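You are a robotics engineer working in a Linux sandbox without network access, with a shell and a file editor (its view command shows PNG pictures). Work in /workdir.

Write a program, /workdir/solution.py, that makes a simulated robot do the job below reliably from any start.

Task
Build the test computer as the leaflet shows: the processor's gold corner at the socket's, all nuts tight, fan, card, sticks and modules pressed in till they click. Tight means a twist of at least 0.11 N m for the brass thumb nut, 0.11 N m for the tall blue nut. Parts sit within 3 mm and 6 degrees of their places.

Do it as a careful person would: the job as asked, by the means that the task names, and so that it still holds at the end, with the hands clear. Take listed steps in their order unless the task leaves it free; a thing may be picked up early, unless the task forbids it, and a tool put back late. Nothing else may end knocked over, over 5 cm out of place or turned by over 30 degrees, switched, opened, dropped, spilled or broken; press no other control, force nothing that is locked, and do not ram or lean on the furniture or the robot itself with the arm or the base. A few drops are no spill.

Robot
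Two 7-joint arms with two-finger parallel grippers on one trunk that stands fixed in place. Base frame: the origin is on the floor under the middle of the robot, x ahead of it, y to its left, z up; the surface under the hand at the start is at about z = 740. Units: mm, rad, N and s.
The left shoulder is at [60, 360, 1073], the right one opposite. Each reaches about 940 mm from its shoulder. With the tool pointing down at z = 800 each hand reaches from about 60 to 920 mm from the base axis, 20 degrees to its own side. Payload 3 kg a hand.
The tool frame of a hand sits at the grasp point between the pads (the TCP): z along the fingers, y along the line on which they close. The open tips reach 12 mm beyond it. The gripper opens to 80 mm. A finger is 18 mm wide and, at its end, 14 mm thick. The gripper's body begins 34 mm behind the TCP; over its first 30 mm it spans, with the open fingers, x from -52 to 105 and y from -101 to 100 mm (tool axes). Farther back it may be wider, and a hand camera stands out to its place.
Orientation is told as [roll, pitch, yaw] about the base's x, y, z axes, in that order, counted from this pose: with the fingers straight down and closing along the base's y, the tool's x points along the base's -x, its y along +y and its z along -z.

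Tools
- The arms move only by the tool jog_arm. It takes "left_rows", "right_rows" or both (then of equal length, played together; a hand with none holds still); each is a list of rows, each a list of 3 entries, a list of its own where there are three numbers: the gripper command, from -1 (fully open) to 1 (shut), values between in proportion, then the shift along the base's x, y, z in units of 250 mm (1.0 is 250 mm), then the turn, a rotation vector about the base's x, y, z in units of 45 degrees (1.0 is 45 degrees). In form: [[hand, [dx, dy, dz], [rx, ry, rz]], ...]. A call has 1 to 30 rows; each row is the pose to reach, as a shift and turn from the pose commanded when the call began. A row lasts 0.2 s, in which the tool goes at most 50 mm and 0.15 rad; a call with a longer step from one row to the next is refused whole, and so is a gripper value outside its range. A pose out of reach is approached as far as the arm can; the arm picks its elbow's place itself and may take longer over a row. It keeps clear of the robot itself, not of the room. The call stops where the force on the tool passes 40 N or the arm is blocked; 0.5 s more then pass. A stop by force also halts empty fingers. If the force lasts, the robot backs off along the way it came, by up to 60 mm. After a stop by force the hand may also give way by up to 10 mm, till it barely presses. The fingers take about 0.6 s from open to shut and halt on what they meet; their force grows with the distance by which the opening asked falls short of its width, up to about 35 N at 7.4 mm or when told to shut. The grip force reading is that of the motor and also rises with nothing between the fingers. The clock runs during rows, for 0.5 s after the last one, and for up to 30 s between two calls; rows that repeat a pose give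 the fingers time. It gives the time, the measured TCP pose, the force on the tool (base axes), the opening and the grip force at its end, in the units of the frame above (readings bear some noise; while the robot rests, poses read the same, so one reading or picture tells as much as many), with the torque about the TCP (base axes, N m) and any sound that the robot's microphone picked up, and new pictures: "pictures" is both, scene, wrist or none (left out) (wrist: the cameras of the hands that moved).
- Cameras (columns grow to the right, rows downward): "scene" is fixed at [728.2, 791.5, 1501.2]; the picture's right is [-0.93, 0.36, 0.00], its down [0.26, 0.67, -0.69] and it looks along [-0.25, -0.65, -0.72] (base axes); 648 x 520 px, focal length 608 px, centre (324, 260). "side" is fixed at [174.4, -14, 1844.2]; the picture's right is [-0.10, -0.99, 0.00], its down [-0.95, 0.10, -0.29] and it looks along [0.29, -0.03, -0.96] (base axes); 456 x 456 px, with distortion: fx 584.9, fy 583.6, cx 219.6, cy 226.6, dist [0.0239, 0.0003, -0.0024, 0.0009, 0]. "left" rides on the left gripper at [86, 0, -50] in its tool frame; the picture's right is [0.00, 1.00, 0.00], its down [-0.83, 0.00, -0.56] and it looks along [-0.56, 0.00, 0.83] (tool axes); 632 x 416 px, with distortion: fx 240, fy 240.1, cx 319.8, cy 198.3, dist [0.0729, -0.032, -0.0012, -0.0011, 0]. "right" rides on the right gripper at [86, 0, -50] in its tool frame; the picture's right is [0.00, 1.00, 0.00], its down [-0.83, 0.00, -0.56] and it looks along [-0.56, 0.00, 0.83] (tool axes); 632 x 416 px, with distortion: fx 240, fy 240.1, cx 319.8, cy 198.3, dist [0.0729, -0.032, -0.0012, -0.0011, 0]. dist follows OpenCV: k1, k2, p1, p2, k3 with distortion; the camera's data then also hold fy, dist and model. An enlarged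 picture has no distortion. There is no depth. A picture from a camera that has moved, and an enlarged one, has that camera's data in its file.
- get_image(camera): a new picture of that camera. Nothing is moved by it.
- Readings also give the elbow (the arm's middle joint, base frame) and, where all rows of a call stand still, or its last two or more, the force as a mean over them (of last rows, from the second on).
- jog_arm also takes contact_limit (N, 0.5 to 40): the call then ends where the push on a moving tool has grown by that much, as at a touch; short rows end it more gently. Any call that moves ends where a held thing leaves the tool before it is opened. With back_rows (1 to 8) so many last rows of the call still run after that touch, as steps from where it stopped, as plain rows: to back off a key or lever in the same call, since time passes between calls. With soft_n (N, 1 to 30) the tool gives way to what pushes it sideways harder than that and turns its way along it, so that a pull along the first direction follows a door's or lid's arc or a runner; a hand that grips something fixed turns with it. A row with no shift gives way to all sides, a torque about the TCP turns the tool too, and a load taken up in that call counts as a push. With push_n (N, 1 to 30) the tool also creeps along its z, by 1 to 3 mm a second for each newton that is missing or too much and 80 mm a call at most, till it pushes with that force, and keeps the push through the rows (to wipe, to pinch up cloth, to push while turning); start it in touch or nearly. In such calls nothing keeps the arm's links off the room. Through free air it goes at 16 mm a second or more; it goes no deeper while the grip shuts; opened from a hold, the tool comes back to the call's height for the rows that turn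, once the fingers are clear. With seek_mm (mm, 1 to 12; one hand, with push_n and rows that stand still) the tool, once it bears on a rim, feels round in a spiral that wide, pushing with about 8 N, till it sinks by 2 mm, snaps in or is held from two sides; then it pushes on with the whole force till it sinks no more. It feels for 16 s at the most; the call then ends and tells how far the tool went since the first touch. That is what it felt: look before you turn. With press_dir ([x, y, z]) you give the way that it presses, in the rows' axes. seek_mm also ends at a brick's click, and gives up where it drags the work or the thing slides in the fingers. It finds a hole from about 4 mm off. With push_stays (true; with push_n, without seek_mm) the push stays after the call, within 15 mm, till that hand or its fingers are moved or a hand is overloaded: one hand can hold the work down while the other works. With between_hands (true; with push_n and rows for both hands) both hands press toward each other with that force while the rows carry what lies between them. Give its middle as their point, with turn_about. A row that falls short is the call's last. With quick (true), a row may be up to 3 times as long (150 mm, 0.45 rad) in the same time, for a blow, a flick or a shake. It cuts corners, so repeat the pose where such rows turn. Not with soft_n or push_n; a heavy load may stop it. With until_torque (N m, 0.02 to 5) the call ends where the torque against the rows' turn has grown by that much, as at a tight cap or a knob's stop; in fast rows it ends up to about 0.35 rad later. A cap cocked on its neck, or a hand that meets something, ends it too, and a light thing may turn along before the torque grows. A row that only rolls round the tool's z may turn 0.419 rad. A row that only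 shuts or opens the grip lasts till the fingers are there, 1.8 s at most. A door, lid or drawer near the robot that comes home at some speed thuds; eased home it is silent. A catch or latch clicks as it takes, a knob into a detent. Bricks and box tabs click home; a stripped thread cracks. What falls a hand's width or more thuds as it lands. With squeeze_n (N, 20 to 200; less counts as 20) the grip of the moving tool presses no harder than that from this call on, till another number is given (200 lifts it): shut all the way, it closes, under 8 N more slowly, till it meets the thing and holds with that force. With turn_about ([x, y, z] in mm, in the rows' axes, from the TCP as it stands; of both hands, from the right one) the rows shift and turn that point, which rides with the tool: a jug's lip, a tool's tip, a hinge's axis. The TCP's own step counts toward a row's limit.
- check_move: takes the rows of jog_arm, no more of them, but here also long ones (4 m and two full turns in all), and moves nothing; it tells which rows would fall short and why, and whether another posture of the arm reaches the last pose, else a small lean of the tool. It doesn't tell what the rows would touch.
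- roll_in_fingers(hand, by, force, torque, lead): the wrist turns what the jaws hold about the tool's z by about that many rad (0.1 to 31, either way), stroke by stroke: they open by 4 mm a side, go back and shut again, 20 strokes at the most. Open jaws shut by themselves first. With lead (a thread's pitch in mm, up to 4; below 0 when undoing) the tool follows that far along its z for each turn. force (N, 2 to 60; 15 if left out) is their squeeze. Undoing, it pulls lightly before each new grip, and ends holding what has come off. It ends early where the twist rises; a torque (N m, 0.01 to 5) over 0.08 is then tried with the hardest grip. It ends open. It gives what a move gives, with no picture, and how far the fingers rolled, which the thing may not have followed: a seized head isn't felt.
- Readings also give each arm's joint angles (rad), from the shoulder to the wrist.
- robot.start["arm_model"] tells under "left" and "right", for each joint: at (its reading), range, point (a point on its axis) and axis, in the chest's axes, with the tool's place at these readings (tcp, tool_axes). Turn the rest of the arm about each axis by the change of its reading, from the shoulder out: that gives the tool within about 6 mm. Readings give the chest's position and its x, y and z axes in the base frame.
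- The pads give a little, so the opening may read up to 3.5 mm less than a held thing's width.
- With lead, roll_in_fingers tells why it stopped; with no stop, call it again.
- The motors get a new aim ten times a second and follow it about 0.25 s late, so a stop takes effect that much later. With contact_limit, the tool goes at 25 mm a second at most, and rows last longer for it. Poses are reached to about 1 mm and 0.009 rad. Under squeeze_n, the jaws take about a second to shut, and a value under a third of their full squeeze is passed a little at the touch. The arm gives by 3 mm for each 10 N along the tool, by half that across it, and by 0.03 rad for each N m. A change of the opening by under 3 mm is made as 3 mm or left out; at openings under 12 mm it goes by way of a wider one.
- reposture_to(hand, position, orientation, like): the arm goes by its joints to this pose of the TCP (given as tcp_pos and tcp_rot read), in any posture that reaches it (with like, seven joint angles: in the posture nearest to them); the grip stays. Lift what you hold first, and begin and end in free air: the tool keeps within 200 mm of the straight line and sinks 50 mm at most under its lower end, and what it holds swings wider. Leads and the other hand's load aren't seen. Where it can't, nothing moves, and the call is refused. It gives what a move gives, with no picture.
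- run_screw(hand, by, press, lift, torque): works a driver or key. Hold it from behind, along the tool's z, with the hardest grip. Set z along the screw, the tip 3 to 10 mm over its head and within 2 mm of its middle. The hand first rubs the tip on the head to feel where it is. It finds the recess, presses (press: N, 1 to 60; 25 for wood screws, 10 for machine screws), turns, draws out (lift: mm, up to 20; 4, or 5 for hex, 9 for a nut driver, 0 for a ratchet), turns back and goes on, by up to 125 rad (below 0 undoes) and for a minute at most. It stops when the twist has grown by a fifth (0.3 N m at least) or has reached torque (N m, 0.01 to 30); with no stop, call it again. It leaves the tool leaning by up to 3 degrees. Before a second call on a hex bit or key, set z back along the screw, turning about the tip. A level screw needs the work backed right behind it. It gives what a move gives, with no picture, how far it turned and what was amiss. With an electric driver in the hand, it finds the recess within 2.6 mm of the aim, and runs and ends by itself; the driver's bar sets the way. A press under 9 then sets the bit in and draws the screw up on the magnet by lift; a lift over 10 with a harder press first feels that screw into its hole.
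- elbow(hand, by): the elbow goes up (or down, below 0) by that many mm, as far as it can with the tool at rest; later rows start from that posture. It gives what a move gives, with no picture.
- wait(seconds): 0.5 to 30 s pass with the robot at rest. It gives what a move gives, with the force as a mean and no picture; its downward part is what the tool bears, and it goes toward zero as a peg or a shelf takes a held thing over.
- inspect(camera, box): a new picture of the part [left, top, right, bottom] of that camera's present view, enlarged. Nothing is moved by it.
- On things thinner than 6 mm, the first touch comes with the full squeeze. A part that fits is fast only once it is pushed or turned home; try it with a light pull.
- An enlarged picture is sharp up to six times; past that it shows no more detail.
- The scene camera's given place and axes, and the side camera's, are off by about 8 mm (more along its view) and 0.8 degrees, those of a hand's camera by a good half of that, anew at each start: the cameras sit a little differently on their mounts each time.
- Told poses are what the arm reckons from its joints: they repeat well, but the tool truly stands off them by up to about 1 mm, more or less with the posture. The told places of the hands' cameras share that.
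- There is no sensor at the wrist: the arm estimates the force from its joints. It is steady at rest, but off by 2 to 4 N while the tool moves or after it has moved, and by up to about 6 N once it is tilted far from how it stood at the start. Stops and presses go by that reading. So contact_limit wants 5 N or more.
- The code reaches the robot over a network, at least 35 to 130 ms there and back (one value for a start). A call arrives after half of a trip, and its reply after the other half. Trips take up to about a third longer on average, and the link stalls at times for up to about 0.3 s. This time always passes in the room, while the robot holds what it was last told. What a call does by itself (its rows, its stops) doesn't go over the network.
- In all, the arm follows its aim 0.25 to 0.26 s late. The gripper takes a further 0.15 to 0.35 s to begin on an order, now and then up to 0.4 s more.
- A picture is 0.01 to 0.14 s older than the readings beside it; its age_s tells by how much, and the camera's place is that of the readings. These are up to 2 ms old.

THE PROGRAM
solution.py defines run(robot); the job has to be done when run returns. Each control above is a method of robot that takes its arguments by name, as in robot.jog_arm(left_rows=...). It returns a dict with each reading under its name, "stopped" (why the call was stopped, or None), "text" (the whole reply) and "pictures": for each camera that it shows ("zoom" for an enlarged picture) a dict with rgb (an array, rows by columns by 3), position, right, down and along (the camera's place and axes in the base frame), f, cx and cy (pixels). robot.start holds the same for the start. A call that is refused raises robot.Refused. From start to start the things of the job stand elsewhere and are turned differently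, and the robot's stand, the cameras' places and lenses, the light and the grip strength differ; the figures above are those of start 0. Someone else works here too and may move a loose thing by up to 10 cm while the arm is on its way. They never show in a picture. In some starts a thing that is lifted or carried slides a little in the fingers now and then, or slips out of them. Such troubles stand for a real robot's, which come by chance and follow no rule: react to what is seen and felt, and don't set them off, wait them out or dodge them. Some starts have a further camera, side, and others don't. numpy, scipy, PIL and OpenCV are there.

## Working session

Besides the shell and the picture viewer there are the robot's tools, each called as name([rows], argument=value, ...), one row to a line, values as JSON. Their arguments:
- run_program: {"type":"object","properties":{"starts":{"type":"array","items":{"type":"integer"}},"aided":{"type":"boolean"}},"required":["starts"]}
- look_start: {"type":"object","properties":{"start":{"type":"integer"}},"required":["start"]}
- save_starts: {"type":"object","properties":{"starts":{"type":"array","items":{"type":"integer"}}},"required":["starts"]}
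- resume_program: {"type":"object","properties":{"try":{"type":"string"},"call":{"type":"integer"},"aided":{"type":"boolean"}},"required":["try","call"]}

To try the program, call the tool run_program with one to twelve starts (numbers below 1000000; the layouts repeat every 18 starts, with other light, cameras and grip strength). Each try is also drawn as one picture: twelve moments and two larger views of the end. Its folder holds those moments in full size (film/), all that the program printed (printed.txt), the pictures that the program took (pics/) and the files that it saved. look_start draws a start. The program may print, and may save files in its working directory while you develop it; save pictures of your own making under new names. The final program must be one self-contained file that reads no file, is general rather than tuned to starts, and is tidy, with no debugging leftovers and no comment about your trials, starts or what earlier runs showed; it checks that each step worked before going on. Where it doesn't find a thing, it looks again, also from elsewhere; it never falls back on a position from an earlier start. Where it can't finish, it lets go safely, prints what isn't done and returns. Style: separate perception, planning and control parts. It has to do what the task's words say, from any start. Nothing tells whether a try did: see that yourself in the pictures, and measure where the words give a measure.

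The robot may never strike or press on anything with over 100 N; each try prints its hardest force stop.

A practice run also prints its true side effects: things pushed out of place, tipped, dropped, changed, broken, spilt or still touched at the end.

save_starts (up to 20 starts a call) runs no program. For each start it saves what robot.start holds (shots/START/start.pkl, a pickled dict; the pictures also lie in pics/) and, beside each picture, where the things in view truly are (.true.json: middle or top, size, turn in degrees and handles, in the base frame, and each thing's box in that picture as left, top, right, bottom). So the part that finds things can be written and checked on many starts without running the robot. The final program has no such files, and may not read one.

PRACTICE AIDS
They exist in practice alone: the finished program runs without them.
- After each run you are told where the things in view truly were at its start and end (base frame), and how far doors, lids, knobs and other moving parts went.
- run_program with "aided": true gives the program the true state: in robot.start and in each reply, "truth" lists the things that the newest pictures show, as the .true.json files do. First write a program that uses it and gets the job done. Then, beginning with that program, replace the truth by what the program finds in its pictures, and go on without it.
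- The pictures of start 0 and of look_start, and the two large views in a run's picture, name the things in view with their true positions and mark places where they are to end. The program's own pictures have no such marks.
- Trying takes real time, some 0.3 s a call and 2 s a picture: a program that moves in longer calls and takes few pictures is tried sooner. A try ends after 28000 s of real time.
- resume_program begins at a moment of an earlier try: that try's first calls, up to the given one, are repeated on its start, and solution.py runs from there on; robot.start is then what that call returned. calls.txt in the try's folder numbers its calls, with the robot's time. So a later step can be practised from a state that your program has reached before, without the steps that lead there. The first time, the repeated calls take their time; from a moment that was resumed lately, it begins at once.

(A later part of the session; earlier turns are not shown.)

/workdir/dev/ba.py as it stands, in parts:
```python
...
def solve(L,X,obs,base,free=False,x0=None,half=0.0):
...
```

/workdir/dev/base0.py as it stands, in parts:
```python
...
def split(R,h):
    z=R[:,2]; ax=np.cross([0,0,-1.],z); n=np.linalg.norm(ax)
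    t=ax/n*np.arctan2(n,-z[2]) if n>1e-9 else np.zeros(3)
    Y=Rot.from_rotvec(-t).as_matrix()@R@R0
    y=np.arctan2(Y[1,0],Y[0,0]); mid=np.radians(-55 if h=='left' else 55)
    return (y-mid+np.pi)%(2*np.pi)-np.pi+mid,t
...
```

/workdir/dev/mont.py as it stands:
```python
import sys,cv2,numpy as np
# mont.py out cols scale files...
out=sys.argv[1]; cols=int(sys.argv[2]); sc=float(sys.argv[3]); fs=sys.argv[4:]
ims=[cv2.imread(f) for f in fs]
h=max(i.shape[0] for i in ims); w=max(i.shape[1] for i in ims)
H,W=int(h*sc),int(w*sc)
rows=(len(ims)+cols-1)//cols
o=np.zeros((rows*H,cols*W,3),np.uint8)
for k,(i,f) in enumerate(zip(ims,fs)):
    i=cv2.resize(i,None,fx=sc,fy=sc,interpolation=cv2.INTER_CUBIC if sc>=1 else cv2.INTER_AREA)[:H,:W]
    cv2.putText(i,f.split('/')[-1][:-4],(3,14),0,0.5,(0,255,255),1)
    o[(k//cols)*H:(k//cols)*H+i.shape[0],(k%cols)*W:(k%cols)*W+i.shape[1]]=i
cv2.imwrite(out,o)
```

View /workdir/v/lay0.png

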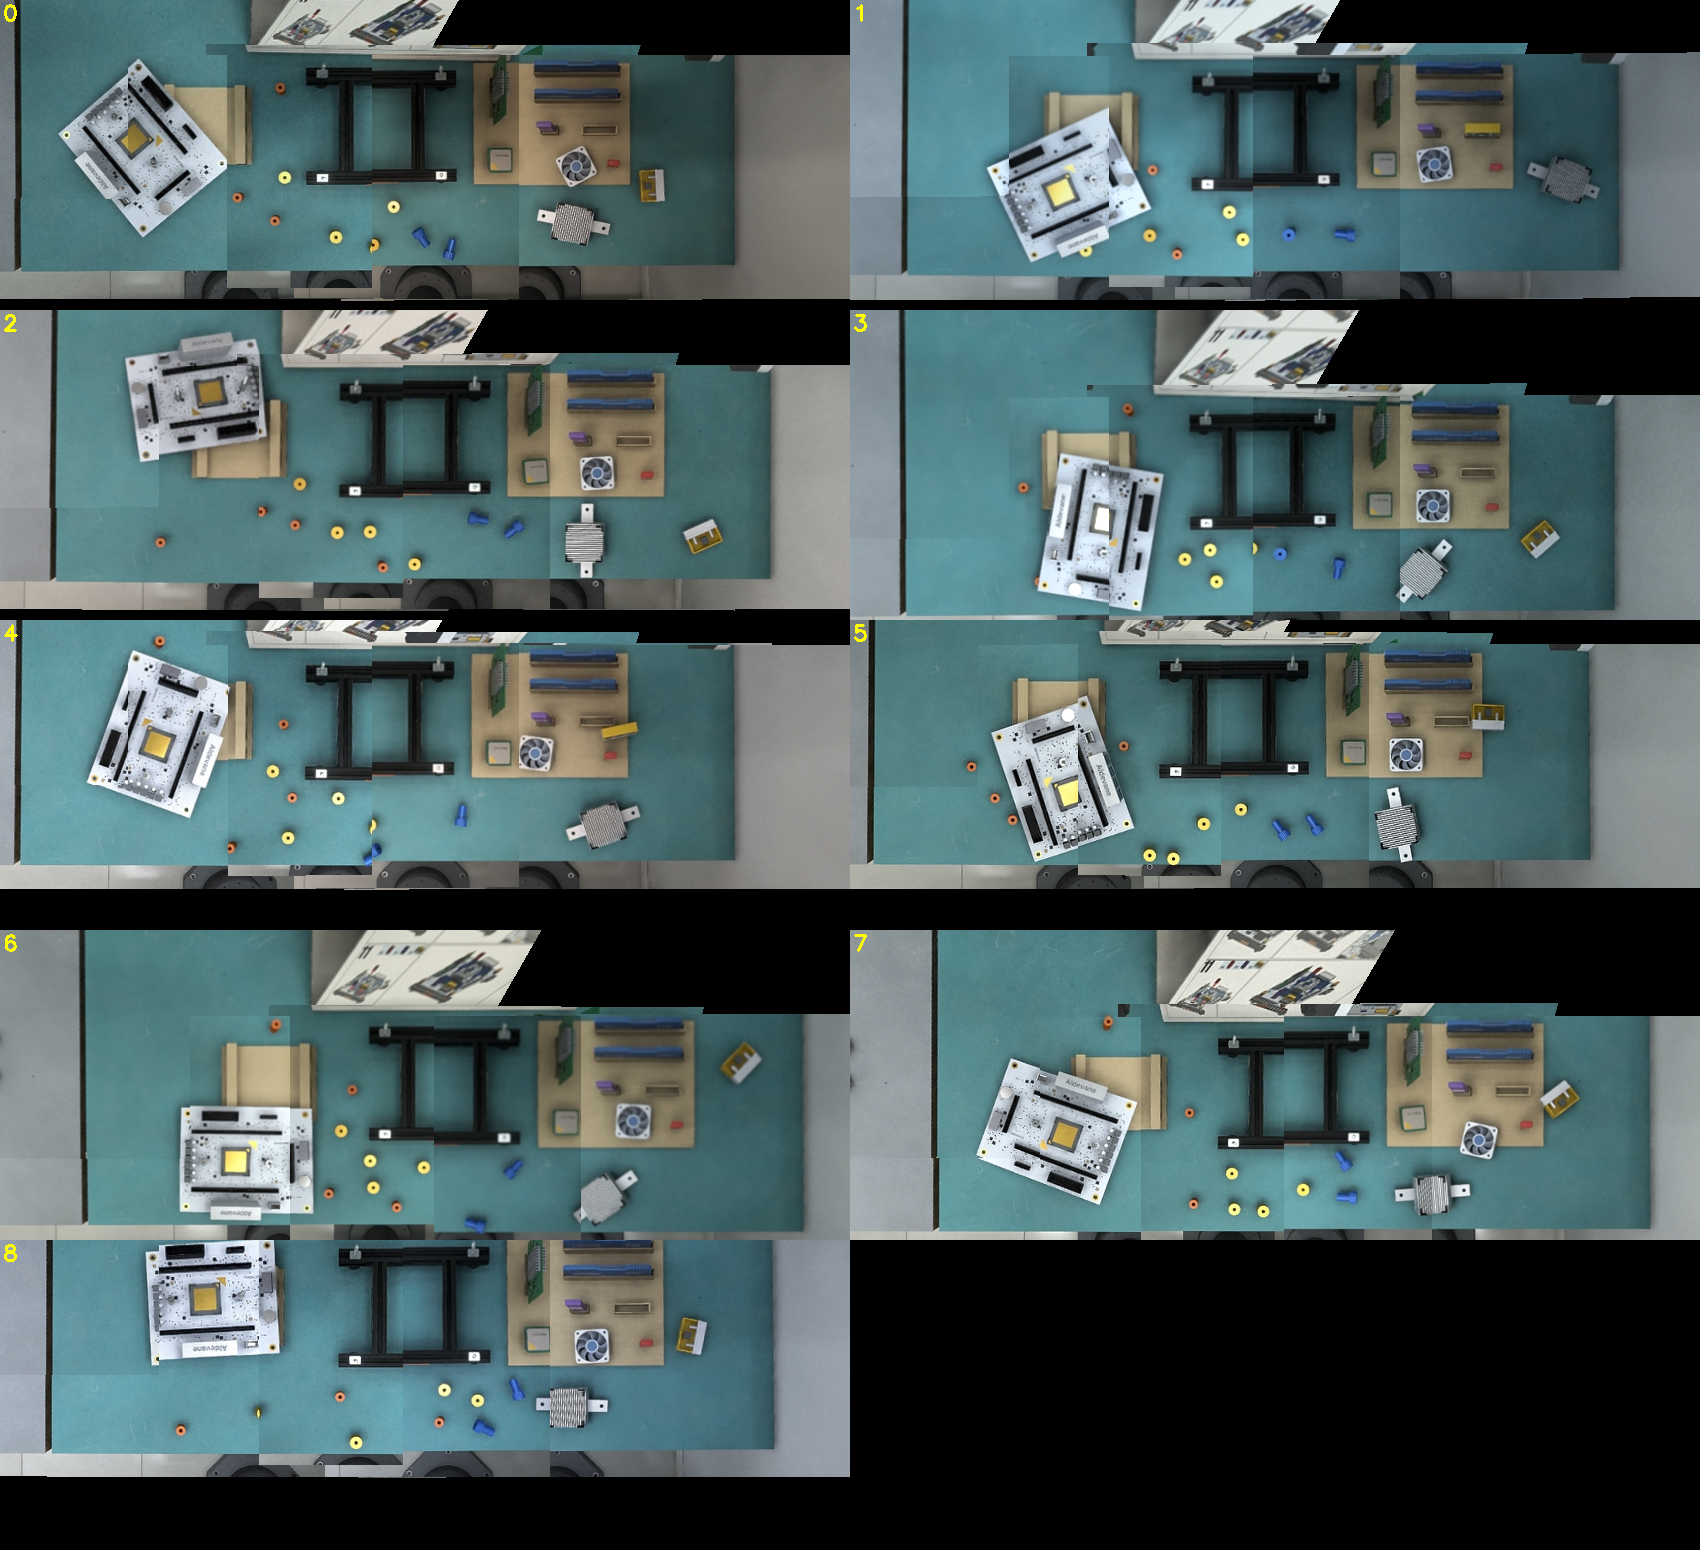

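View /workdir/v/lay1.png

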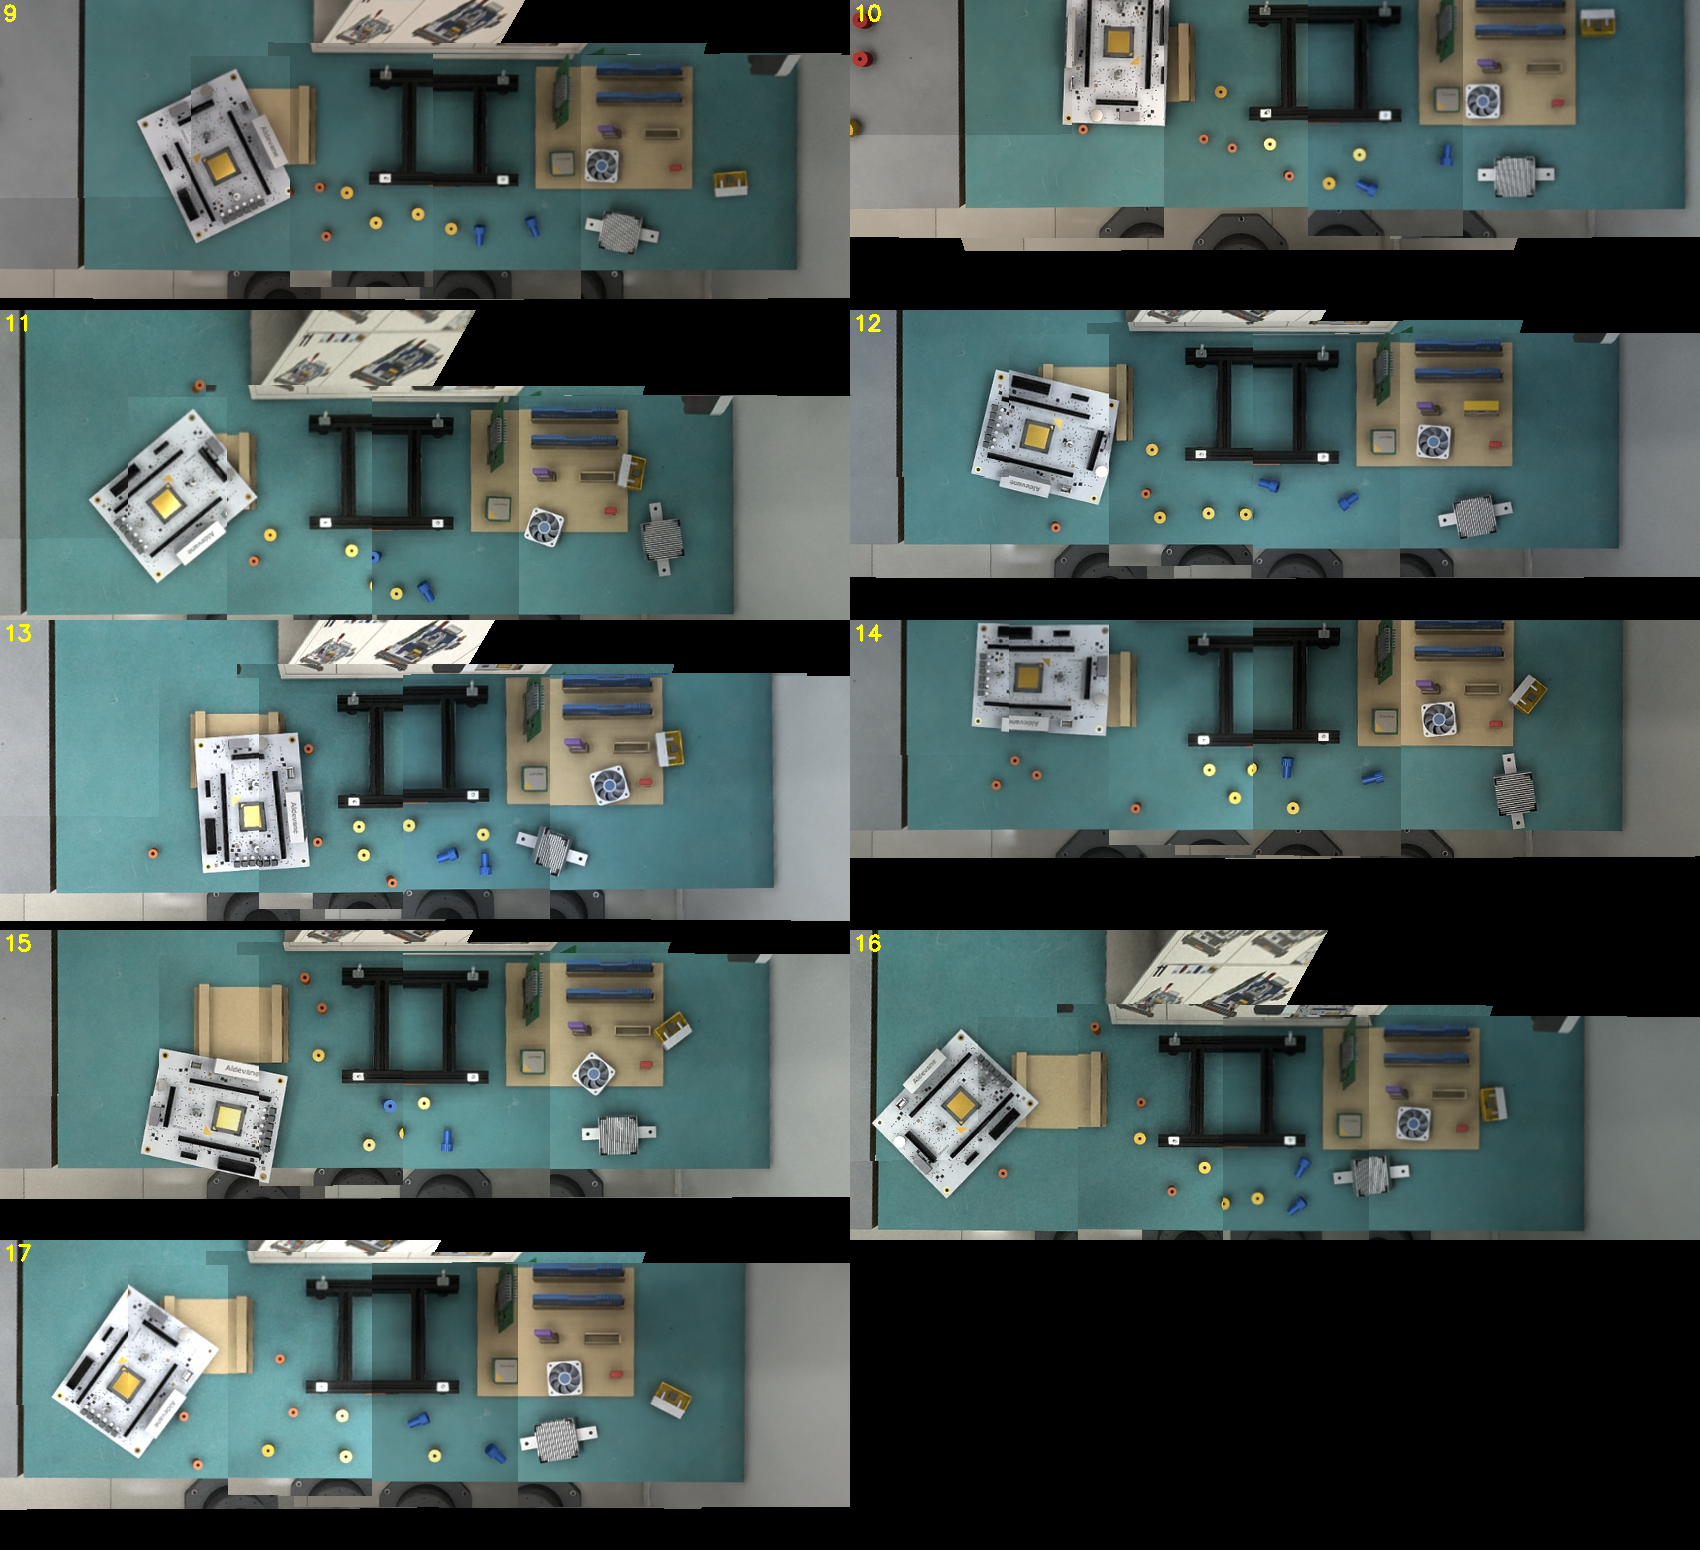

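```bash
cd /workdir; cat dev/ba.py | head -70; P=runs/008_start36/pics; python3 dev/mont.py v/a.png 3 1 $P/017_zoom.png $P/018_zoom.png $P/020_zoom.png $P/032_zoom.png $P/033_zoom.png $P/035_zoom.png
```

```text
import numpy as np,pickle,cv2,sys
from scipy.spatial.transform import Rotation as Rot
from scipy.optimize import least_squares
from scipy.sparse import lil_matrix
np.set_printoptions(precision=2,suppress=True,linewidth=200)
def K(p): return np.array([[p['f'],0,p['cx']],[0,p['f'],p['cy']],[0,0,1]])
def C(p):
    M=np.array([p['right'],p['down'],p['along']]).T; u,s,v=np.linalg.svd(M); return u@v
def build(run):
    L=[p for p in pickle.load(open(f'runs/{run}/log.pkl','rb')) if p['tag'] in('yaw','trans','tilt')]
    tb=[t for t in L[0]['truth'] if 'mainboard' in t['name']][0]; c=np.array(tb['centre']); z0=tb['foot_top_z'][0]+2
    # orthophoto tracking of small dark SMD blobs
    S=4.0;N=1100
    O=[];Hs=[]
    for p in L:
        P=K(p)@np.c_[C(p).T,-C(p).T@p['position']]
        A=np.array([[1/S,0,c[0]-N/2/S],[0,1/S,c[1]-N/2/S],[0,0,z0],[0,0,1]])
        H=P@A; Hs.append(H)
        O.append(cv2.warpPerspective(cv2.cvtColor(p['rgb'],cv2.COLOR_RGB2GRAY),H,(N,N),flags=cv2.INTER_CUBIC|cv2.WARP_INVERSE_MAP))
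    ref=15
    g=O[ref].astype(np.float32)
    bh=cv2.morphologyEx(g,cv2.MORPH_BLACKHAT,np.ones((15,15),np.uint8)); cl=cv2.morphologyEx(g,cv2.MORPH_CLOSE,np.ones((15,15),np.uint8))
    n,lab,st,cen=cv2.connectedComponentsWithStats(((bh>0.4*cl)&(cl>100)).astype(np.uint8))
    pts=[cen[i] for i in range(1,n) if 12<st[i,4]<70 and max(st[i,2:4])<13]
    obs=[]
    sift=cv2.SIFT_create(); k0,d0=sift.detectAndCompute(O[ref],None)
    for j,o in enumerate(O):
        k,d=sift.detectAndCompute(o,None)
        m=[a for a,b in cv2.BFMatcher().knnMatch(d0,d,k=2) if a.distance<0.7*b.distance]
        Hh,_=cv2.findHomography(np.float32([k0[a.queryIdx].pt for a in m]),np.float32([k[a.trainIdx].pt for a in m]),cv2.RANSAC,2)
        w=cv2.warpPerspective(o,Hh,(N,N),flags=cv2.INTER_CUBIC|cv2.WARP_INVERSE_MAP)
        for i,q in enumerate(pts):
            x,y=int(round(q[0])),int(round(q[1]))
            if min(x,y)<20 or max(x,y)>N-20: continue
            r=cv2.matchTemplate(w[y-13:y+14,x-13:x+14],O[ref][y-9:y+10,x-9:x+10],cv2.TM_CCOEFF_NORMED)
            iy,ix=np.unravel_index(r.argmax(),r.shape)
            if r.max()<0.88 or min(ix,iy)==0 or max(ix,iy)==8: continue
            dx=0.5*(r[iy,ix-1]-r[iy,ix+1])/(r[iy,ix-1]-2*r[iy,ix]+r[iy,ix+1]); dy=0.5*(r[iy-1,ix]-r[iy+1,ix])/(r[iy-1,ix]-2*r[iy,ix]+r[iy+1,ix])
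            u=Hs[j]@Hh@np.array([x+ix-4+dx,y+iy-4+dy,1]); obs.append((j,i,u[0]/u[2],u[1]/u[2]))
    X=np.array([[c[0]+(round(q[0])-N/2)/S,c[1]+(round(q[1])-N/2)/S,z0] for q in pts])
    return L,X,np.array(obs),tb
def solve(L,X,obs,base,free=False,x0=None,half=0.0):
    J=obs[:,0].astype(int);I=obs[:,1].astype(int);n=len(L)
    Rb=np.array([b[0] for b in base]);tb=np.array([b[1] for b in base])
    f=np.array([p['f'] for p in L]);cc=np.array([[p['cx'],p['cy']] for p in L])-half
    def res(v):
        Rc=Rb@Rot.from_rotvec(v[3:6]/100).as_matrix(); tc=tb+Rb@v[:3]
        e=v[7:7+6*n].reshape(n,6)*free
        Rc=Rot.from_rotvec(e[:,3:]/100).as_matrix()@Rc; tc=tc+e[:,:3]
        P=X+v[7+6*n:].reshape(-1,3)
        q=np.einsum('nji,nj->ni',Rc[J],P[I]-tc[J])
        return np.r_[(q[:,:2]/q[:,2:]*f[J,None]*(1+v[6]/100*FS)+cc[J]-obs[:,2:]).ravel(),v[7:7+6*n]*np.tile([.5,.5,.5,1.5,1.5,1.5],n),v[7+6*n:]*0.002,v[6]*0.01]
    m=7+6*n+3*len(X); v=np.zeros(m)
    for it in range(6):
        r=res(v); Jm=np.zeros((len(r),m))
        for k in range(7+6*n):
            d=np.zeros(m);d[k]=1e-4;Jm[:,k]=(res(v+d)-r)/1e-4
        for k in range(3):
            d=np.zeros(m);d[7+6*n+k::3]=1e-4; g=(res(v+d)-r)/1e-4
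            Jm[np.arange(2*len(obs)),7+6*n+3*np.repeat(I,2)+k]=g[:2*len(obs)]
        Jm[2*len(obs)+6*n+np.arange(3*len(X)),7+6*n+np.arange(3*len(X))]=0.002
        w=np.ones(len(r)); 
        if it>1: w[:2*len(obs)]=1/np.sqrt(1+(r[:2*len(obs)]/0.7)**2)
        A=Jm*w[:,None]; v-=np.linalg.solve(A.T@A+1e-9*np.eye(m),A.T@(r*w))
    r=res(v)[:2*len(obs)]
    return v,np.median(abs(r))*1.48
FS=0
NM=np.array([[0,1,0],[-0.829,0,-0.5592],[-0.5592,0,0.829]]).T
u,s,vv=np.linalg.svd(NM);NM=u@vv
if __name__=='__main__':
```

View /workdir/v/a.png

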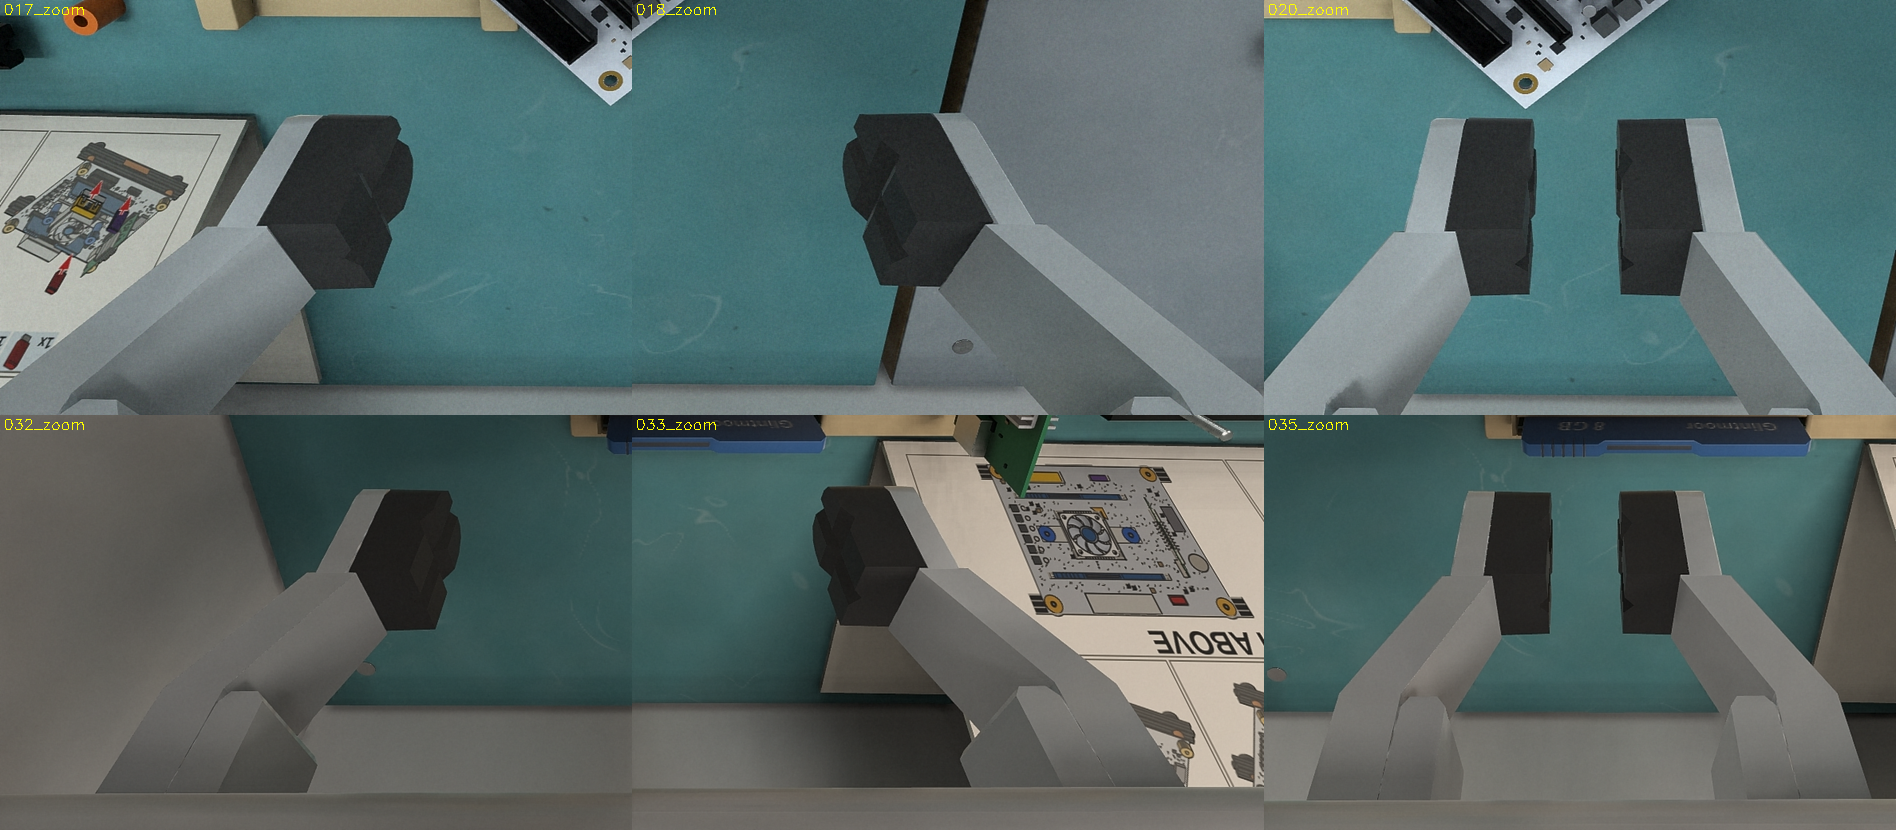

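```bash
cd /workdir; cat > src/00_head.py <<'E'
"""Builds the test computer of the leaflet with two arms and their hand cameras.

The file has these parts, each using only the ones before it:
geometry, the shapes of things, perception, planning, control and the job's steps.
Lengths are in mm and angles in degrees unless a name says otherwise.
"""
import itertools

import cv2
import numpy as np
from scipy.spatial.transform import Rotation


class Trouble(Exception):
    """A step did not work and cannot be mended where it was noticed."""


E
cat > src/10_geom.py <<'E'
# ---------------------------------------------------------------------------
# Geometry
# ---------------------------------------------------------------------------

UP = np.array([0.0, 0.0, 1.0])
DOWNWARD = np.diag([-1.0, 1.0, -1.0, 1.0])


def shift(x=0.0, y=0.0, z=0.0):
    pose = np.eye(4)
    pose[:3, 3] = x, y, z
    return pose


def turn(x=0.0, y=0.0, z=0.0):
    """The pose of a rotation vector."""
    pose = np.eye(4)
    pose[:3, :3] = Rotation.from_rotvec([x, y, z], degrees=True).as_matrix()
    return pose


def inverse(pose):
    back = np.eye(4)
    back[:3, :3] = pose[:3, :3].T
    back[:3, 3] = -pose[:3, :3].T @ pose[:3, 3]
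    return back


def carry(pose, points):
    return np.asarray(points, float) @ pose[:3, :3].T + pose[:3, 3]


def placed(pose, position):
    """The same orientation at another position."""
    moved = pose.copy()
    moved[:3, 3] = position
    return moved


def turn_between(start, end):
    """The rotation vector, in the outer axes, that takes one orientation to the other."""
    return Rotation.from_matrix(end[:3, :3] @ start[:3, :3].T).as_rotvec(degrees=True)


def length(vector):
    return float(np.linalg.norm(vector))


def unit(vectors):
    vectors = np.asarray(vectors, float)
    return vectors / np.maximum(np.linalg.norm(vectors, axis=-1, keepdims=True), 1e-9)


def wrap(angle, period=360.0):
    return (angle + period / 2) % period - period / 2


def heading(vector):
    return float(np.degrees(np.arctan2(vector[1], vector[0])))


def angle_between(first, second):
    return float(np.degrees(np.arccos(np.clip(unit(first) @ unit(second), -1, 1))))


def aligning(start, end):
    """The least rotation that takes one direction to the other."""
    return turn(*unit(np.cross(start, end)) * angle_between(start, end))


class Solid:
    """A convex prism. Without height it is a mark on a surface.

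    tint names its colour; show tells which edges a camera may rely on:
    'all', 'outline', 'top' or 'none'.
    """

    def __init__(self, outline, low, high, tint=None, show='all', at=None):
        outline = np.array(outline, float)
        at = np.eye(4) if at is None else at
        ahead = np.roll(outline, -1, 0)
        if np.sum(outline[:, 0] * ahead[:, 1] - outline[:, 1] * ahead[:, 0]) < 0:
            outline = outline[::-1]
        count = len(outline)
        along = unit(np.roll(outline, -1, 0) - outline)
        normals = np.vstack([np.c_[along[:, 1], -along[:, 0], np.zeros(count)], UP, -UP])
        top = carry(at, np.c_[outline, np.full(count, high)])
        bottom = carry(at, np.c_[outline, np.full(count, low)])
        self.tint, self.show, self.flat = tint, show, high <= low
        self.corners = np.vstack([top, bottom])
        self.middle = self.corners.mean(0)
        self.radius = np.linalg.norm(self.corners - self.middle, axis=1).max()
        self.normals = normals @ at[:3, :3].T
        self.levels = np.sum(self.normals * np.vstack([top, top[0], bottom[0]]), 1)
        side = np.arange(count)
        self.starts = np.vstack([top, bottom, bottom])
        self.ends = np.vstack([np.roll(top, -1, 0), np.roll(bottom, -1, 0), top])
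        self.faces = np.c_[np.r_[side, side, side],
                           np.r_[np.full(count, count), np.full(count, count + 1), np.roll(side, 1)]]
        self.group = np.repeat([0, 1, 2], count)
        self.smooth = (self.group == 2) & (count > 12)

    def distance(self, points):
        """A lower bound of each point's distance, negative inside."""
        return (points @ self.normals.T - self.levels).max(-1)

    def hides(self, eye, points, margin):
        """Which points the solid, grown by margin, hides from the eye."""
        room = self.levels + margin - self.normals @ eye
        rate = (points - eye) @ self.normals.T
        with np.errstate(divide='ignore', invalid='ignore'):
            crossing = room / rate
        enter = np.where(rate < 0, crossing, 0.0).max(1)
        leave = np.where(rate >= 0, crossing, 1.0).min(1)
        return enter < np.minimum(leave, 1.0)

    def edges_from(self, eye):
        """The edges to be seen from the eye: starts, ends and which are on the outline."""
        facing = self.normals @ eye > self.levels
        first, second = facing[self.faces].T
        if self.flat:
            keep = (self.group == 0) & second
            return self.starts[keep], self.ends[keep], np.ones(keep.sum(), bool)
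        outline = first != second
        keep = {'all': outline | (first & second & ~self.smooth), 'outline': outline,
                'top': (self.group == 0) & second}[self.show]
        return self.starts[keep], self.ends[keep], outline[keep]


def box(xs, ys, zs, tint=None, show='all', at=None):
    outline = [(xs[0], ys[0]), (xs[1], ys[0]), (xs[1], ys[1]), (xs[0], ys[1])]
    return Solid(outline, zs[0], zs[1], tint, show, at)


def block(x, y, long, wide, zs, tint=None, show='all'):
    return box((x - long / 2, x + long / 2), (y - wide / 2, y + wide / 2), zs, tint, show)


def rod(x, y, diameter, zs, tint=None, show='all', at=None):
    angles = np.linspace(0, 2 * np.pi, 32, endpoint=False)
    outline = np.c_[np.cos(angles), np.sin(angles)] * diameter / 2 * 1.003 + (x, y)
    return Solid(outline, zs[0], zs[1], tint, show, at)


E
cat > src/30_view.py <<'E'
# ---------------------------------------------------------------------------
# Perception: pictures and the fitting of shapes to their edges
# ---------------------------------------------------------------------------

# Hue, its tolerance and the least saturation of each colour that things have.
HUES = {'teal': (184, 16, 0.22), 'orange': (21, 11, 0.55), 'gold': (46, 13, 0.48),
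        'red': (2, 12, 0.5), 'blue': (219, 14, 0.42), 'purple': (270, 24, 0.3),
        'green': (138, 24, 0.38), 'tan': (38, 12, 0.2)}


def ramp(values, start, end):
    return np.clip((values - start) / (end - start), 0, 1)


class View:
    """A picture without distortion, taken from a known place."""

    def __init__(self, picture, camera, balance=(1.0, 1.0, 1.0), blockers=()):
        self.rgb = picture['rgb'].astype(np.float32) * np.float32(balance)
        self.focal = picture['f']
        self.centre = np.array([picture['cx'], picture['cy']]) - 0.5
        self.camera = camera
        self.eye = camera[:3, 3]
        self.blockers = list(blockers)
        self._tints = {}

    def project(self, points):
        local = (np.asarray(points, float) - self.eye) @ self.camera[:3, :3]
        depth = np.maximum(local[..., 2:], 1.0)
        return local[..., :2] / depth * self.focal + self.centre

    def inside(self, pixels, border=0.0):
        size = np.array(self.rgb.shape[1::-1]) - 1
        return np.all((pixels >= border) & (pixels <= size - border), -1)

    def on_level(self, pixels, height):
        """Where the rays of these pixels meet a level plane."""
        flat = (np.asarray(pixels, float) - self.centre) / self.focal
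        rays = np.concatenate([flat, np.ones_like(flat[..., :1])], -1) @ self.camera[:3, :3].T
        return self.eye + rays * (height - self.eye[2]) / np.minimum(rays[..., 2:], -1e-3)

    def hidden(self, points, margin=0.5):
        """Which points lie behind the things that stand in this view's way."""
        covered = np.zeros(len(points), bool)
        for solids, pose in self.blockers:
            back = inverse(pose)
            eye, local = carry(back, self.eye), carry(back, points)
            for solid in solids:
                if not solid.flat and solid.distance(eye) > margin:
                    covered |= solid.hides(eye, local, margin)
        return covered

    def tint(self, name):
        """How well each pixel has the named colour, from 0 to 1."""
        if name not in self._tints:
            if 'hsv' not in self._tints:
                self._tints['hsv'] = cv2.split(cv2.cvtColor(cv2.GaussianBlur(self.rgb, (0, 0), 0.7),
                                                            cv2.COLOR_RGB2HSV))
            hue, saturation, value = self._tints['hsv']
            if name in HUES:
                middle, tolerance, least = HUES[name]
                fit = (ramp(np.abs(wrap(hue - middle)), tolerance + 4, tolerance - 4)
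                       * ramp(saturation, least - 0.07, least + 0.07) * ramp(value, 14, 30))
            elif name == 'dark':
                fit = ramp(value, 130, 20)
            elif name == 'light':
                fit = ramp(value, 40, 190) * ramp(saturation, 0.45, 0.2)
            else:
                fit = ramp(saturation * value / (value + 20), 0.27, 0.13)
            self._tints[name] = fit.astype(np.float32)
        return self._tints[name]


def read(image, pixels):
    pixels = pixels.astype(np.float32)
    return cv2.remap(image, pixels[..., 0], pixels[..., 1], cv2.INTER_LINEAR, borderMode=cv2.BORDER_REPLICATE)


def edge_points(solids, pose, view, most=500):
    """Points on a shape's visible edges: place, outward way in the picture, tint and solid."""
    eye = carry(inverse(pose), view.eye)
    shown = [(index, solid, *solid.edges_from(eye)) for index, solid in enumerate(solids) if solid.show != 'none']
    starts, ends, outline = (np.concatenate([entry[k] for entry in shown]) for k in (2, 3, 4))
    owner = np.concatenate([np.full(len(entry[2]), entry[0]) for entry in shown])
    first, last = view.project(carry(pose, starts)), view.project(carry(pose, ends))
    reach = np.r_[0, np.cumsum(np.minimum(np.linalg.norm(last - first, axis=1), 800))]
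    step = max(2.5, reach[-1] / (1.6 * most))
    marks = np.arange(step / 2, reach[-1], step)
    edge = np.searchsorted(reach, marks) - 1
    share = (marks - reach[edge]) / (reach[edge + 1] - reach[edge])
    points = starts[edge] + (ends - starts)[edge] * share[:, None]
    world = carry(pose, points)
    pixels = view.project(world)
    keep = view.inside(pixels, 3) & ~view.hidden(world)
    for solid in solids:
        if not solid.flat:
            keep &= ~solid.hides(eye, points, -0.04)
    edge, points, pixels = edge[keep], points[keep], pixels[keep]
    normals = unit((last - first)[edge] @ [[0, 1], [-1, 0]])
    middles = view.project(carry(pose, [solid.middle for solid in solids]))[owner[edge]]
    normals *= np.where(np.sum(normals * (pixels - middles), 1) < 0, -1, 1)[:, None]
    tints = np.array([solid.tint or '' for solid in solids])[owner[edge]]
    return points, normals, np.where(outline[edge], tints, ''), owner[edge]


class Evidence:
    """The picture's edge strength along the normals of a shape's edge points."""

    def __init__(self, solids, pose, view, reach, most):
        self.view = view
        self.points, self.normals, tints, self.owner = edge_points(solids, pose, view, most)
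        self.pixels = view.project(carry(pose, self.points))
        self.scale = view.focal / max(length(carry(pose, self.points.mean(0)) - view.eye), 1.0) if len(tints) else 1.0
        self.step = max(0.75, reach * self.scale / 22)
        self.offsets = np.arange(-24, 25) * self.step
        self.strength = np.zeros((len(tints), len(self.offsets)), np.float32)
        if not len(tints):
            return
        lines = self.pixels[:, None] + self.normals[:, None] * self.offsets[:, None]
        across = self.normals[:, None, ::-1] * [1, -1] * 1.2 * self.step
        image = cv2.GaussianBlur(view.rgb, (0, 0), 0.75 * self.step + 0.2)
        colours = (read(image, lines) + read(image, lines + across) + read(image, lines - across)) / 3
        self.slope = np.linalg.norm(np.gradient(colours, axis=1), axis=2) * view.inside(lines)
        contrast = self.slope / np.sqrt(colours.mean(2) + 15)
        self.strength = contrast ** 2 / (contrast ** 2 + 0.45 ** 2)
        gap = self.normals[:, None] * max(2.5, 1.5 * self.step)
        for name in set(tints) - {''}:
            own = tints == name
            change = read(view.tint(name), (lines - gap)[own]) - read(view.tint(name), (lines + gap)[own])
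            self.strength[own] *= ramp(change, -0.02, 0.3)
        self.strength[tints == ''] *= 0.6
        self.best = np.where(tints == '', 0.6, 1.0)

    def moved(self, pose):
        """How far each point has gone along its normal at this pose, in pixels."""
        return np.sum((self.view.project(carry(pose, self.points)) - self.pixels) * self.normals, 1)

    def rates(self, pose, basis):
        """Pixels of travel along the normals for each unit of each free motion."""
        here = self.moved(pose)
        return np.stack([(self.moved(nudged(pose, way * 0.01)) - here) / 0.01 for way in basis], 1)

    def nearest(self, pose, width):
        """For each point the way to the likeliest edge near it, and that edge's strength."""
        slope, rows = self.slope, np.arange(len(self.points))
        peak = np.zeros_like(slope, bool)
        peak[:, 1:-1] = (slope[:, 1:-1] >= slope[:, :-2]) & (slope[:, 1:-1] > slope[:, 2:])
        away = self.offsets - self.moved(pose)[:, None]
        merit = peak * self.strength * slope ** 0.3 * np.exp(-0.5 * (away / width) ** 2)
        index = np.clip(merit.argmax(1), 1, len(self.offsets) - 2)
        before, at, after = (slope[rows, index + k] for k in (-1, 0, 1))
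        fine = np.clip(0.5 * (before - after) / np.minimum(before - 2 * at + after, -1e-6), -0.5, 0.5)
        return away[rows, index] + fine * self.step, self.strength[rows, index] * peak[rows, index]


def nudged(pose, motion):
    """The pose after a small shift and turn in its own axes."""
    return pose @ shift(*motion[:3]) @ turn(*motion[3:])


def search_pose(proofs, pose, basis):
    """The mix of free motions that brings most edge points onto edges."""
    random = np.random.default_rng(1)
    rates = np.vstack([proof.rates(pose, basis) / proof.step for proof in proofs]).astype(np.float32)
    strength = np.vstack([proof.strength for proof in proofs])
    rows = np.arange(len(rates)) * strength.shape[1]
    seeds = np.zeros((1, len(basis)))
    for spread, blur, count in ((0.55, 1.6, 1500), (0.16, 1.1, 700), (0.05, 0.7, 400)):
        table = cv2.GaussianBlur(strength, (9, 1), blur)
        table[:, [0, -1]] = 0
        trials = seeds[random.integers(len(seeds), size=count)] + random.normal(0, spread, (count, len(basis)))
        trials = np.vstack([seeds, trials]).astype(np.float32)
        columns = np.clip(trials @ rates.T + 24.5, 0, 48).astype(np.int32)
        scores = table.ravel()[columns + rows].mean(1) - 0.004 * np.sum(trials ** 2, 1)
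        seeds = trials[np.argsort(-scores)[:8]]
    return nudged(pose, seeds[0] @ basis)


def settle_pose(proofs, pose, basis, widths):
    """Robust least squares onto the nearest edges; also gives the share of edges that were met."""
    rates = np.vstack([proof.rates(pose, basis) / proof.step for proof in proofs])
    total = np.zeros(len(basis))
    for width in widths:
        found = [proof.nearest(pose, width * proof.step) for proof in proofs]
        error = np.concatenate([way / proof.step for (way, _), proof in zip(found, proofs)])
        strength = np.concatenate([merit for _, merit in found])
        weight = strength / (1 + (error / width) ** 2) ** 2
        stiffness = rates.T @ (rates * weight[:, None]) + 25 * np.eye(len(basis))
        change = np.linalg.solve(stiffness, rates.T @ (weight * error) - 25 * total)
        total += change
        pose = nudged(pose, change @ basis)
    met = strength * np.exp(-0.5 * (error / 2.0) ** 2)
    return pose, float(met.sum() / sum(proof.best.sum() for proof in proofs))


def fit_shape(sights, pose, doubt, rounds=3, most=500):
    """Fit a shape to pictures, from a guess.

    sights pairs each view with the solids that it shows; doubt gives how far the guess may be
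    off along and about the shape's own axes (0 holds it). Gives the pose and a score up to 1.
    """
    basis = np.diag(np.array(doubt, float))[np.array(doubt) > 0]
    size = max(length(solid.middle) + solid.radius for solid in sights[0][1] if solid.show != 'none')
    reach = 1.2 * max(doubt[:3]) + np.radians(max(doubt[3:])) * size * 0.8
    score = 0.0
    for stage in range(rounds):
        shrink = 0.3 ** stage
        proofs = [Evidence(solids, pose, view, reach * shrink, most) for view, solids in sights]
        proofs = [proof for proof in proofs if len(proof.points) > 5]
        if not proofs:
            return pose, 0.0
        if stage == 0 or (stage == 1 and max(proof.step for proof in proofs) > 0.9):
            pose = search_pose(proofs, pose, basis * shrink)
        pose, score = settle_pose(proofs, pose, basis, (2.0, 1.5, 1.2, 1.0, 1.0))
    return pose, score


E
cat > dev/lib.py <<'E'
import glob,pickle,sys,time
for _f in sorted(glob.glob('/workdir/src/*.py')): exec(compile(open(_f).read(),_f,'exec'))
np.set_printoptions(precision=2,suppress=True,linewidth=200)
def load(run): return pickle.load(open(glob.glob(f'/workdir/runs/{run}')[0]+'/log.pkl','rb'))
def told(p):
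    M=np.array([p['right'],p['down'],p['along']]).T; u,s,v=np.linalg.svd(M); T=np.eye(4); T[:3,:3]=u@v; T[:3,3]=p['position']; return T
def tcp(p):
    T=np.eye(4); T[:3,:3]=p['R']; T[:3,3]=p['tcp']; return T
NOM=np.eye(4); NOM[:3,:3]=np.array([[0,1,0],[-np.cos(np.radians(34)),0,-np.sin(np.radians(34))],[-np.sin(np.radians(34)),0,np.cos(np.radians(34))]]).T; NOM[:3,3]=86,0,-50
def six(T): return np.r_[T[:3,3],Rotation.from_matrix(T[:3,:3]).as_rotvec(degrees=True)]
def overlay(view,items,scale=1,gamma=0.7,crop=None):
    im=(255*(np.clip(view.rgb,0,255)/255)**gamma).astype(np.uint8)[...,::-1].copy()
    im=cv2.resize(im,None,fx=scale,fy=scale,interpolation=cv2.INTER_CUBIC)
    for solids,pose in items:
        P,N,t,o=edge_points(solids,pose,view,900)
        for q,k in zip(view.project(carry(pose,P)),t):
            q=(q+0.5)*scale-0.5
            im[int(round(q[1])),int(round(q[0]))]=(0,0,255) if k else (255,0,255)
            if scale>1.4: cv2.circle(im,(int(q[0]*16),int(q[1]*16)),10,(0,0,255) if k else (255,0,255),-1,cv2.LINE_AA,4)
    if crop: im=im[int(crop[1]*scale):int(crop[3]*scale),int(crop[0]*scale):int(crop[2]*scale)]
    return im
def sheet(ims,cols,name='/workdir/v/a.png',labels=None):
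    h=max(i.shape[0] for i in ims); w=max(i.shape[1] for i in ims); rows=(len(ims)+cols-1)//cols
    o=np.zeros((rows*h,cols*w,3),np.uint8)
    for k,i in enumerate(ims):
        i=i.copy()
        if labels: cv2.putText(i,str(labels[k]),(3,14),0,0.5,(0,255,255),1)
        o[(k//cols)*h:(k//cols)*h+i.shape[0],(k%cols)*w:(k%cols)*w+i.shape[1]]=i
    cv2.imwrite(name,o)
E
python3 - <<'E'
exec(open('/workdir/dev/lib.py').read())
# pixel convention: compare z2 and z6
for run in ['008_start36','008_start37','008_start40']:
    L=load(run); a=[p for p in L if p['tag']=='survey'][0]
    for t in('z2','z6'):
        b=[p for p in L if p['tag']==t][0]
        s=a['f']/b['f']
        for half in (0,0.5):
            M=np.array([[s,0,(a['cx']-half)-s*(b['cx']-half)],[0,s,(a['cy']-half)-s*(b['cy']-half)]],'f4')
            ga=cv2.cvtColor(a['rgb'],cv2.COLOR_RGB2GRAY).astype('f4'); gb=cv2.GaussianBlur(cv2.cvtColor(b['rgb'],cv2.COLOR_RGB2GRAY).astype('f4'),(0,0),0.8/s)
            try:
                _,W=cv2.findTransformECC(gb,ga,M.copy(),cv2.MOTION_TRANSLATION,(3,100,1e-6),None,1); print(run,t,half,(W-M)[:,2],round(s,3),a['cx'],a['cy'],a['f'])
            except Exception as e: print('fail')
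L=load('007_start4')
print([(i,p['cam'],p['tag'],p['w'],round(p['f'])) for i,p in enumerate(L) if p['tag']=='finger'])
F=[p for p in L if p['tag']=='finger']
def g(p): return cv2.resize((255*(p['rgb']/255)**0.55).astype('u1')[...,::-1],None,fx=1.4,fy=1.4,interpolation=cv2.INTER_CUBIC)
sheet([g(F[0]),g(F[4])],2)
E
```

```text
008_start36 z2 0 [-0.16 -0.08] 0.441 320.3 191.8 225.6
008_start36 z2 0.5 [0.12 0.2 ] 0.441 320.3 191.8 225.6
008_start36 z6 0 [-0.36 -0.2 ] 0.158 320.3 191.8 225.6
008_start36 z6 0.5 [0.06 0.23] 0.158 320.3 191.8 225.6
008_start37 z2 0 [-0.22 -0.2 ] 0.441 320.3 191.8 225.6
008_start37 z2 0.5 [0.06 0.07] 0.441 320.3 191.8 225.6
008_start37 z6 0 [-0.52 -0.05] 0.158 320.3 191.8 225.6
008_start37 z6 0.5 [-0.09  0.37] 0.158 320.3 191.8 225.6
008_start40 z2 0 [-0.19 -0.43] 0.441 320.3 191.8 225.6
008_start40 z2 0.5 [ 0.09 -0.15] 0.441 320.3 191.8 225.6
008_start40 z6 0 [-0.31 -0.28] 0.158 320.3 191.8 225.6
008_start40 z6 0.5 [0.11 0.15] 0.158 320.3 191.8 225.6
[(0, 'left', 'finger', 79.9, 945), (1, 'left', 'finger', 79.9, 946), (2, 'left', 'finger', 40.1, 946), (3, 'left', 'finger', 40.1, 937), (4, 'left', 'finger', 0.0, 931), (24, 'right', 'finger', 79.9, 945), (25, 'right', 'finger', 79.9, 946), (26, 'right', 'finger', 40.1, 946), (27, 'right', 'finger', 40.1, 937), (28, 'right', 'finger', 0.0, 931)]
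```

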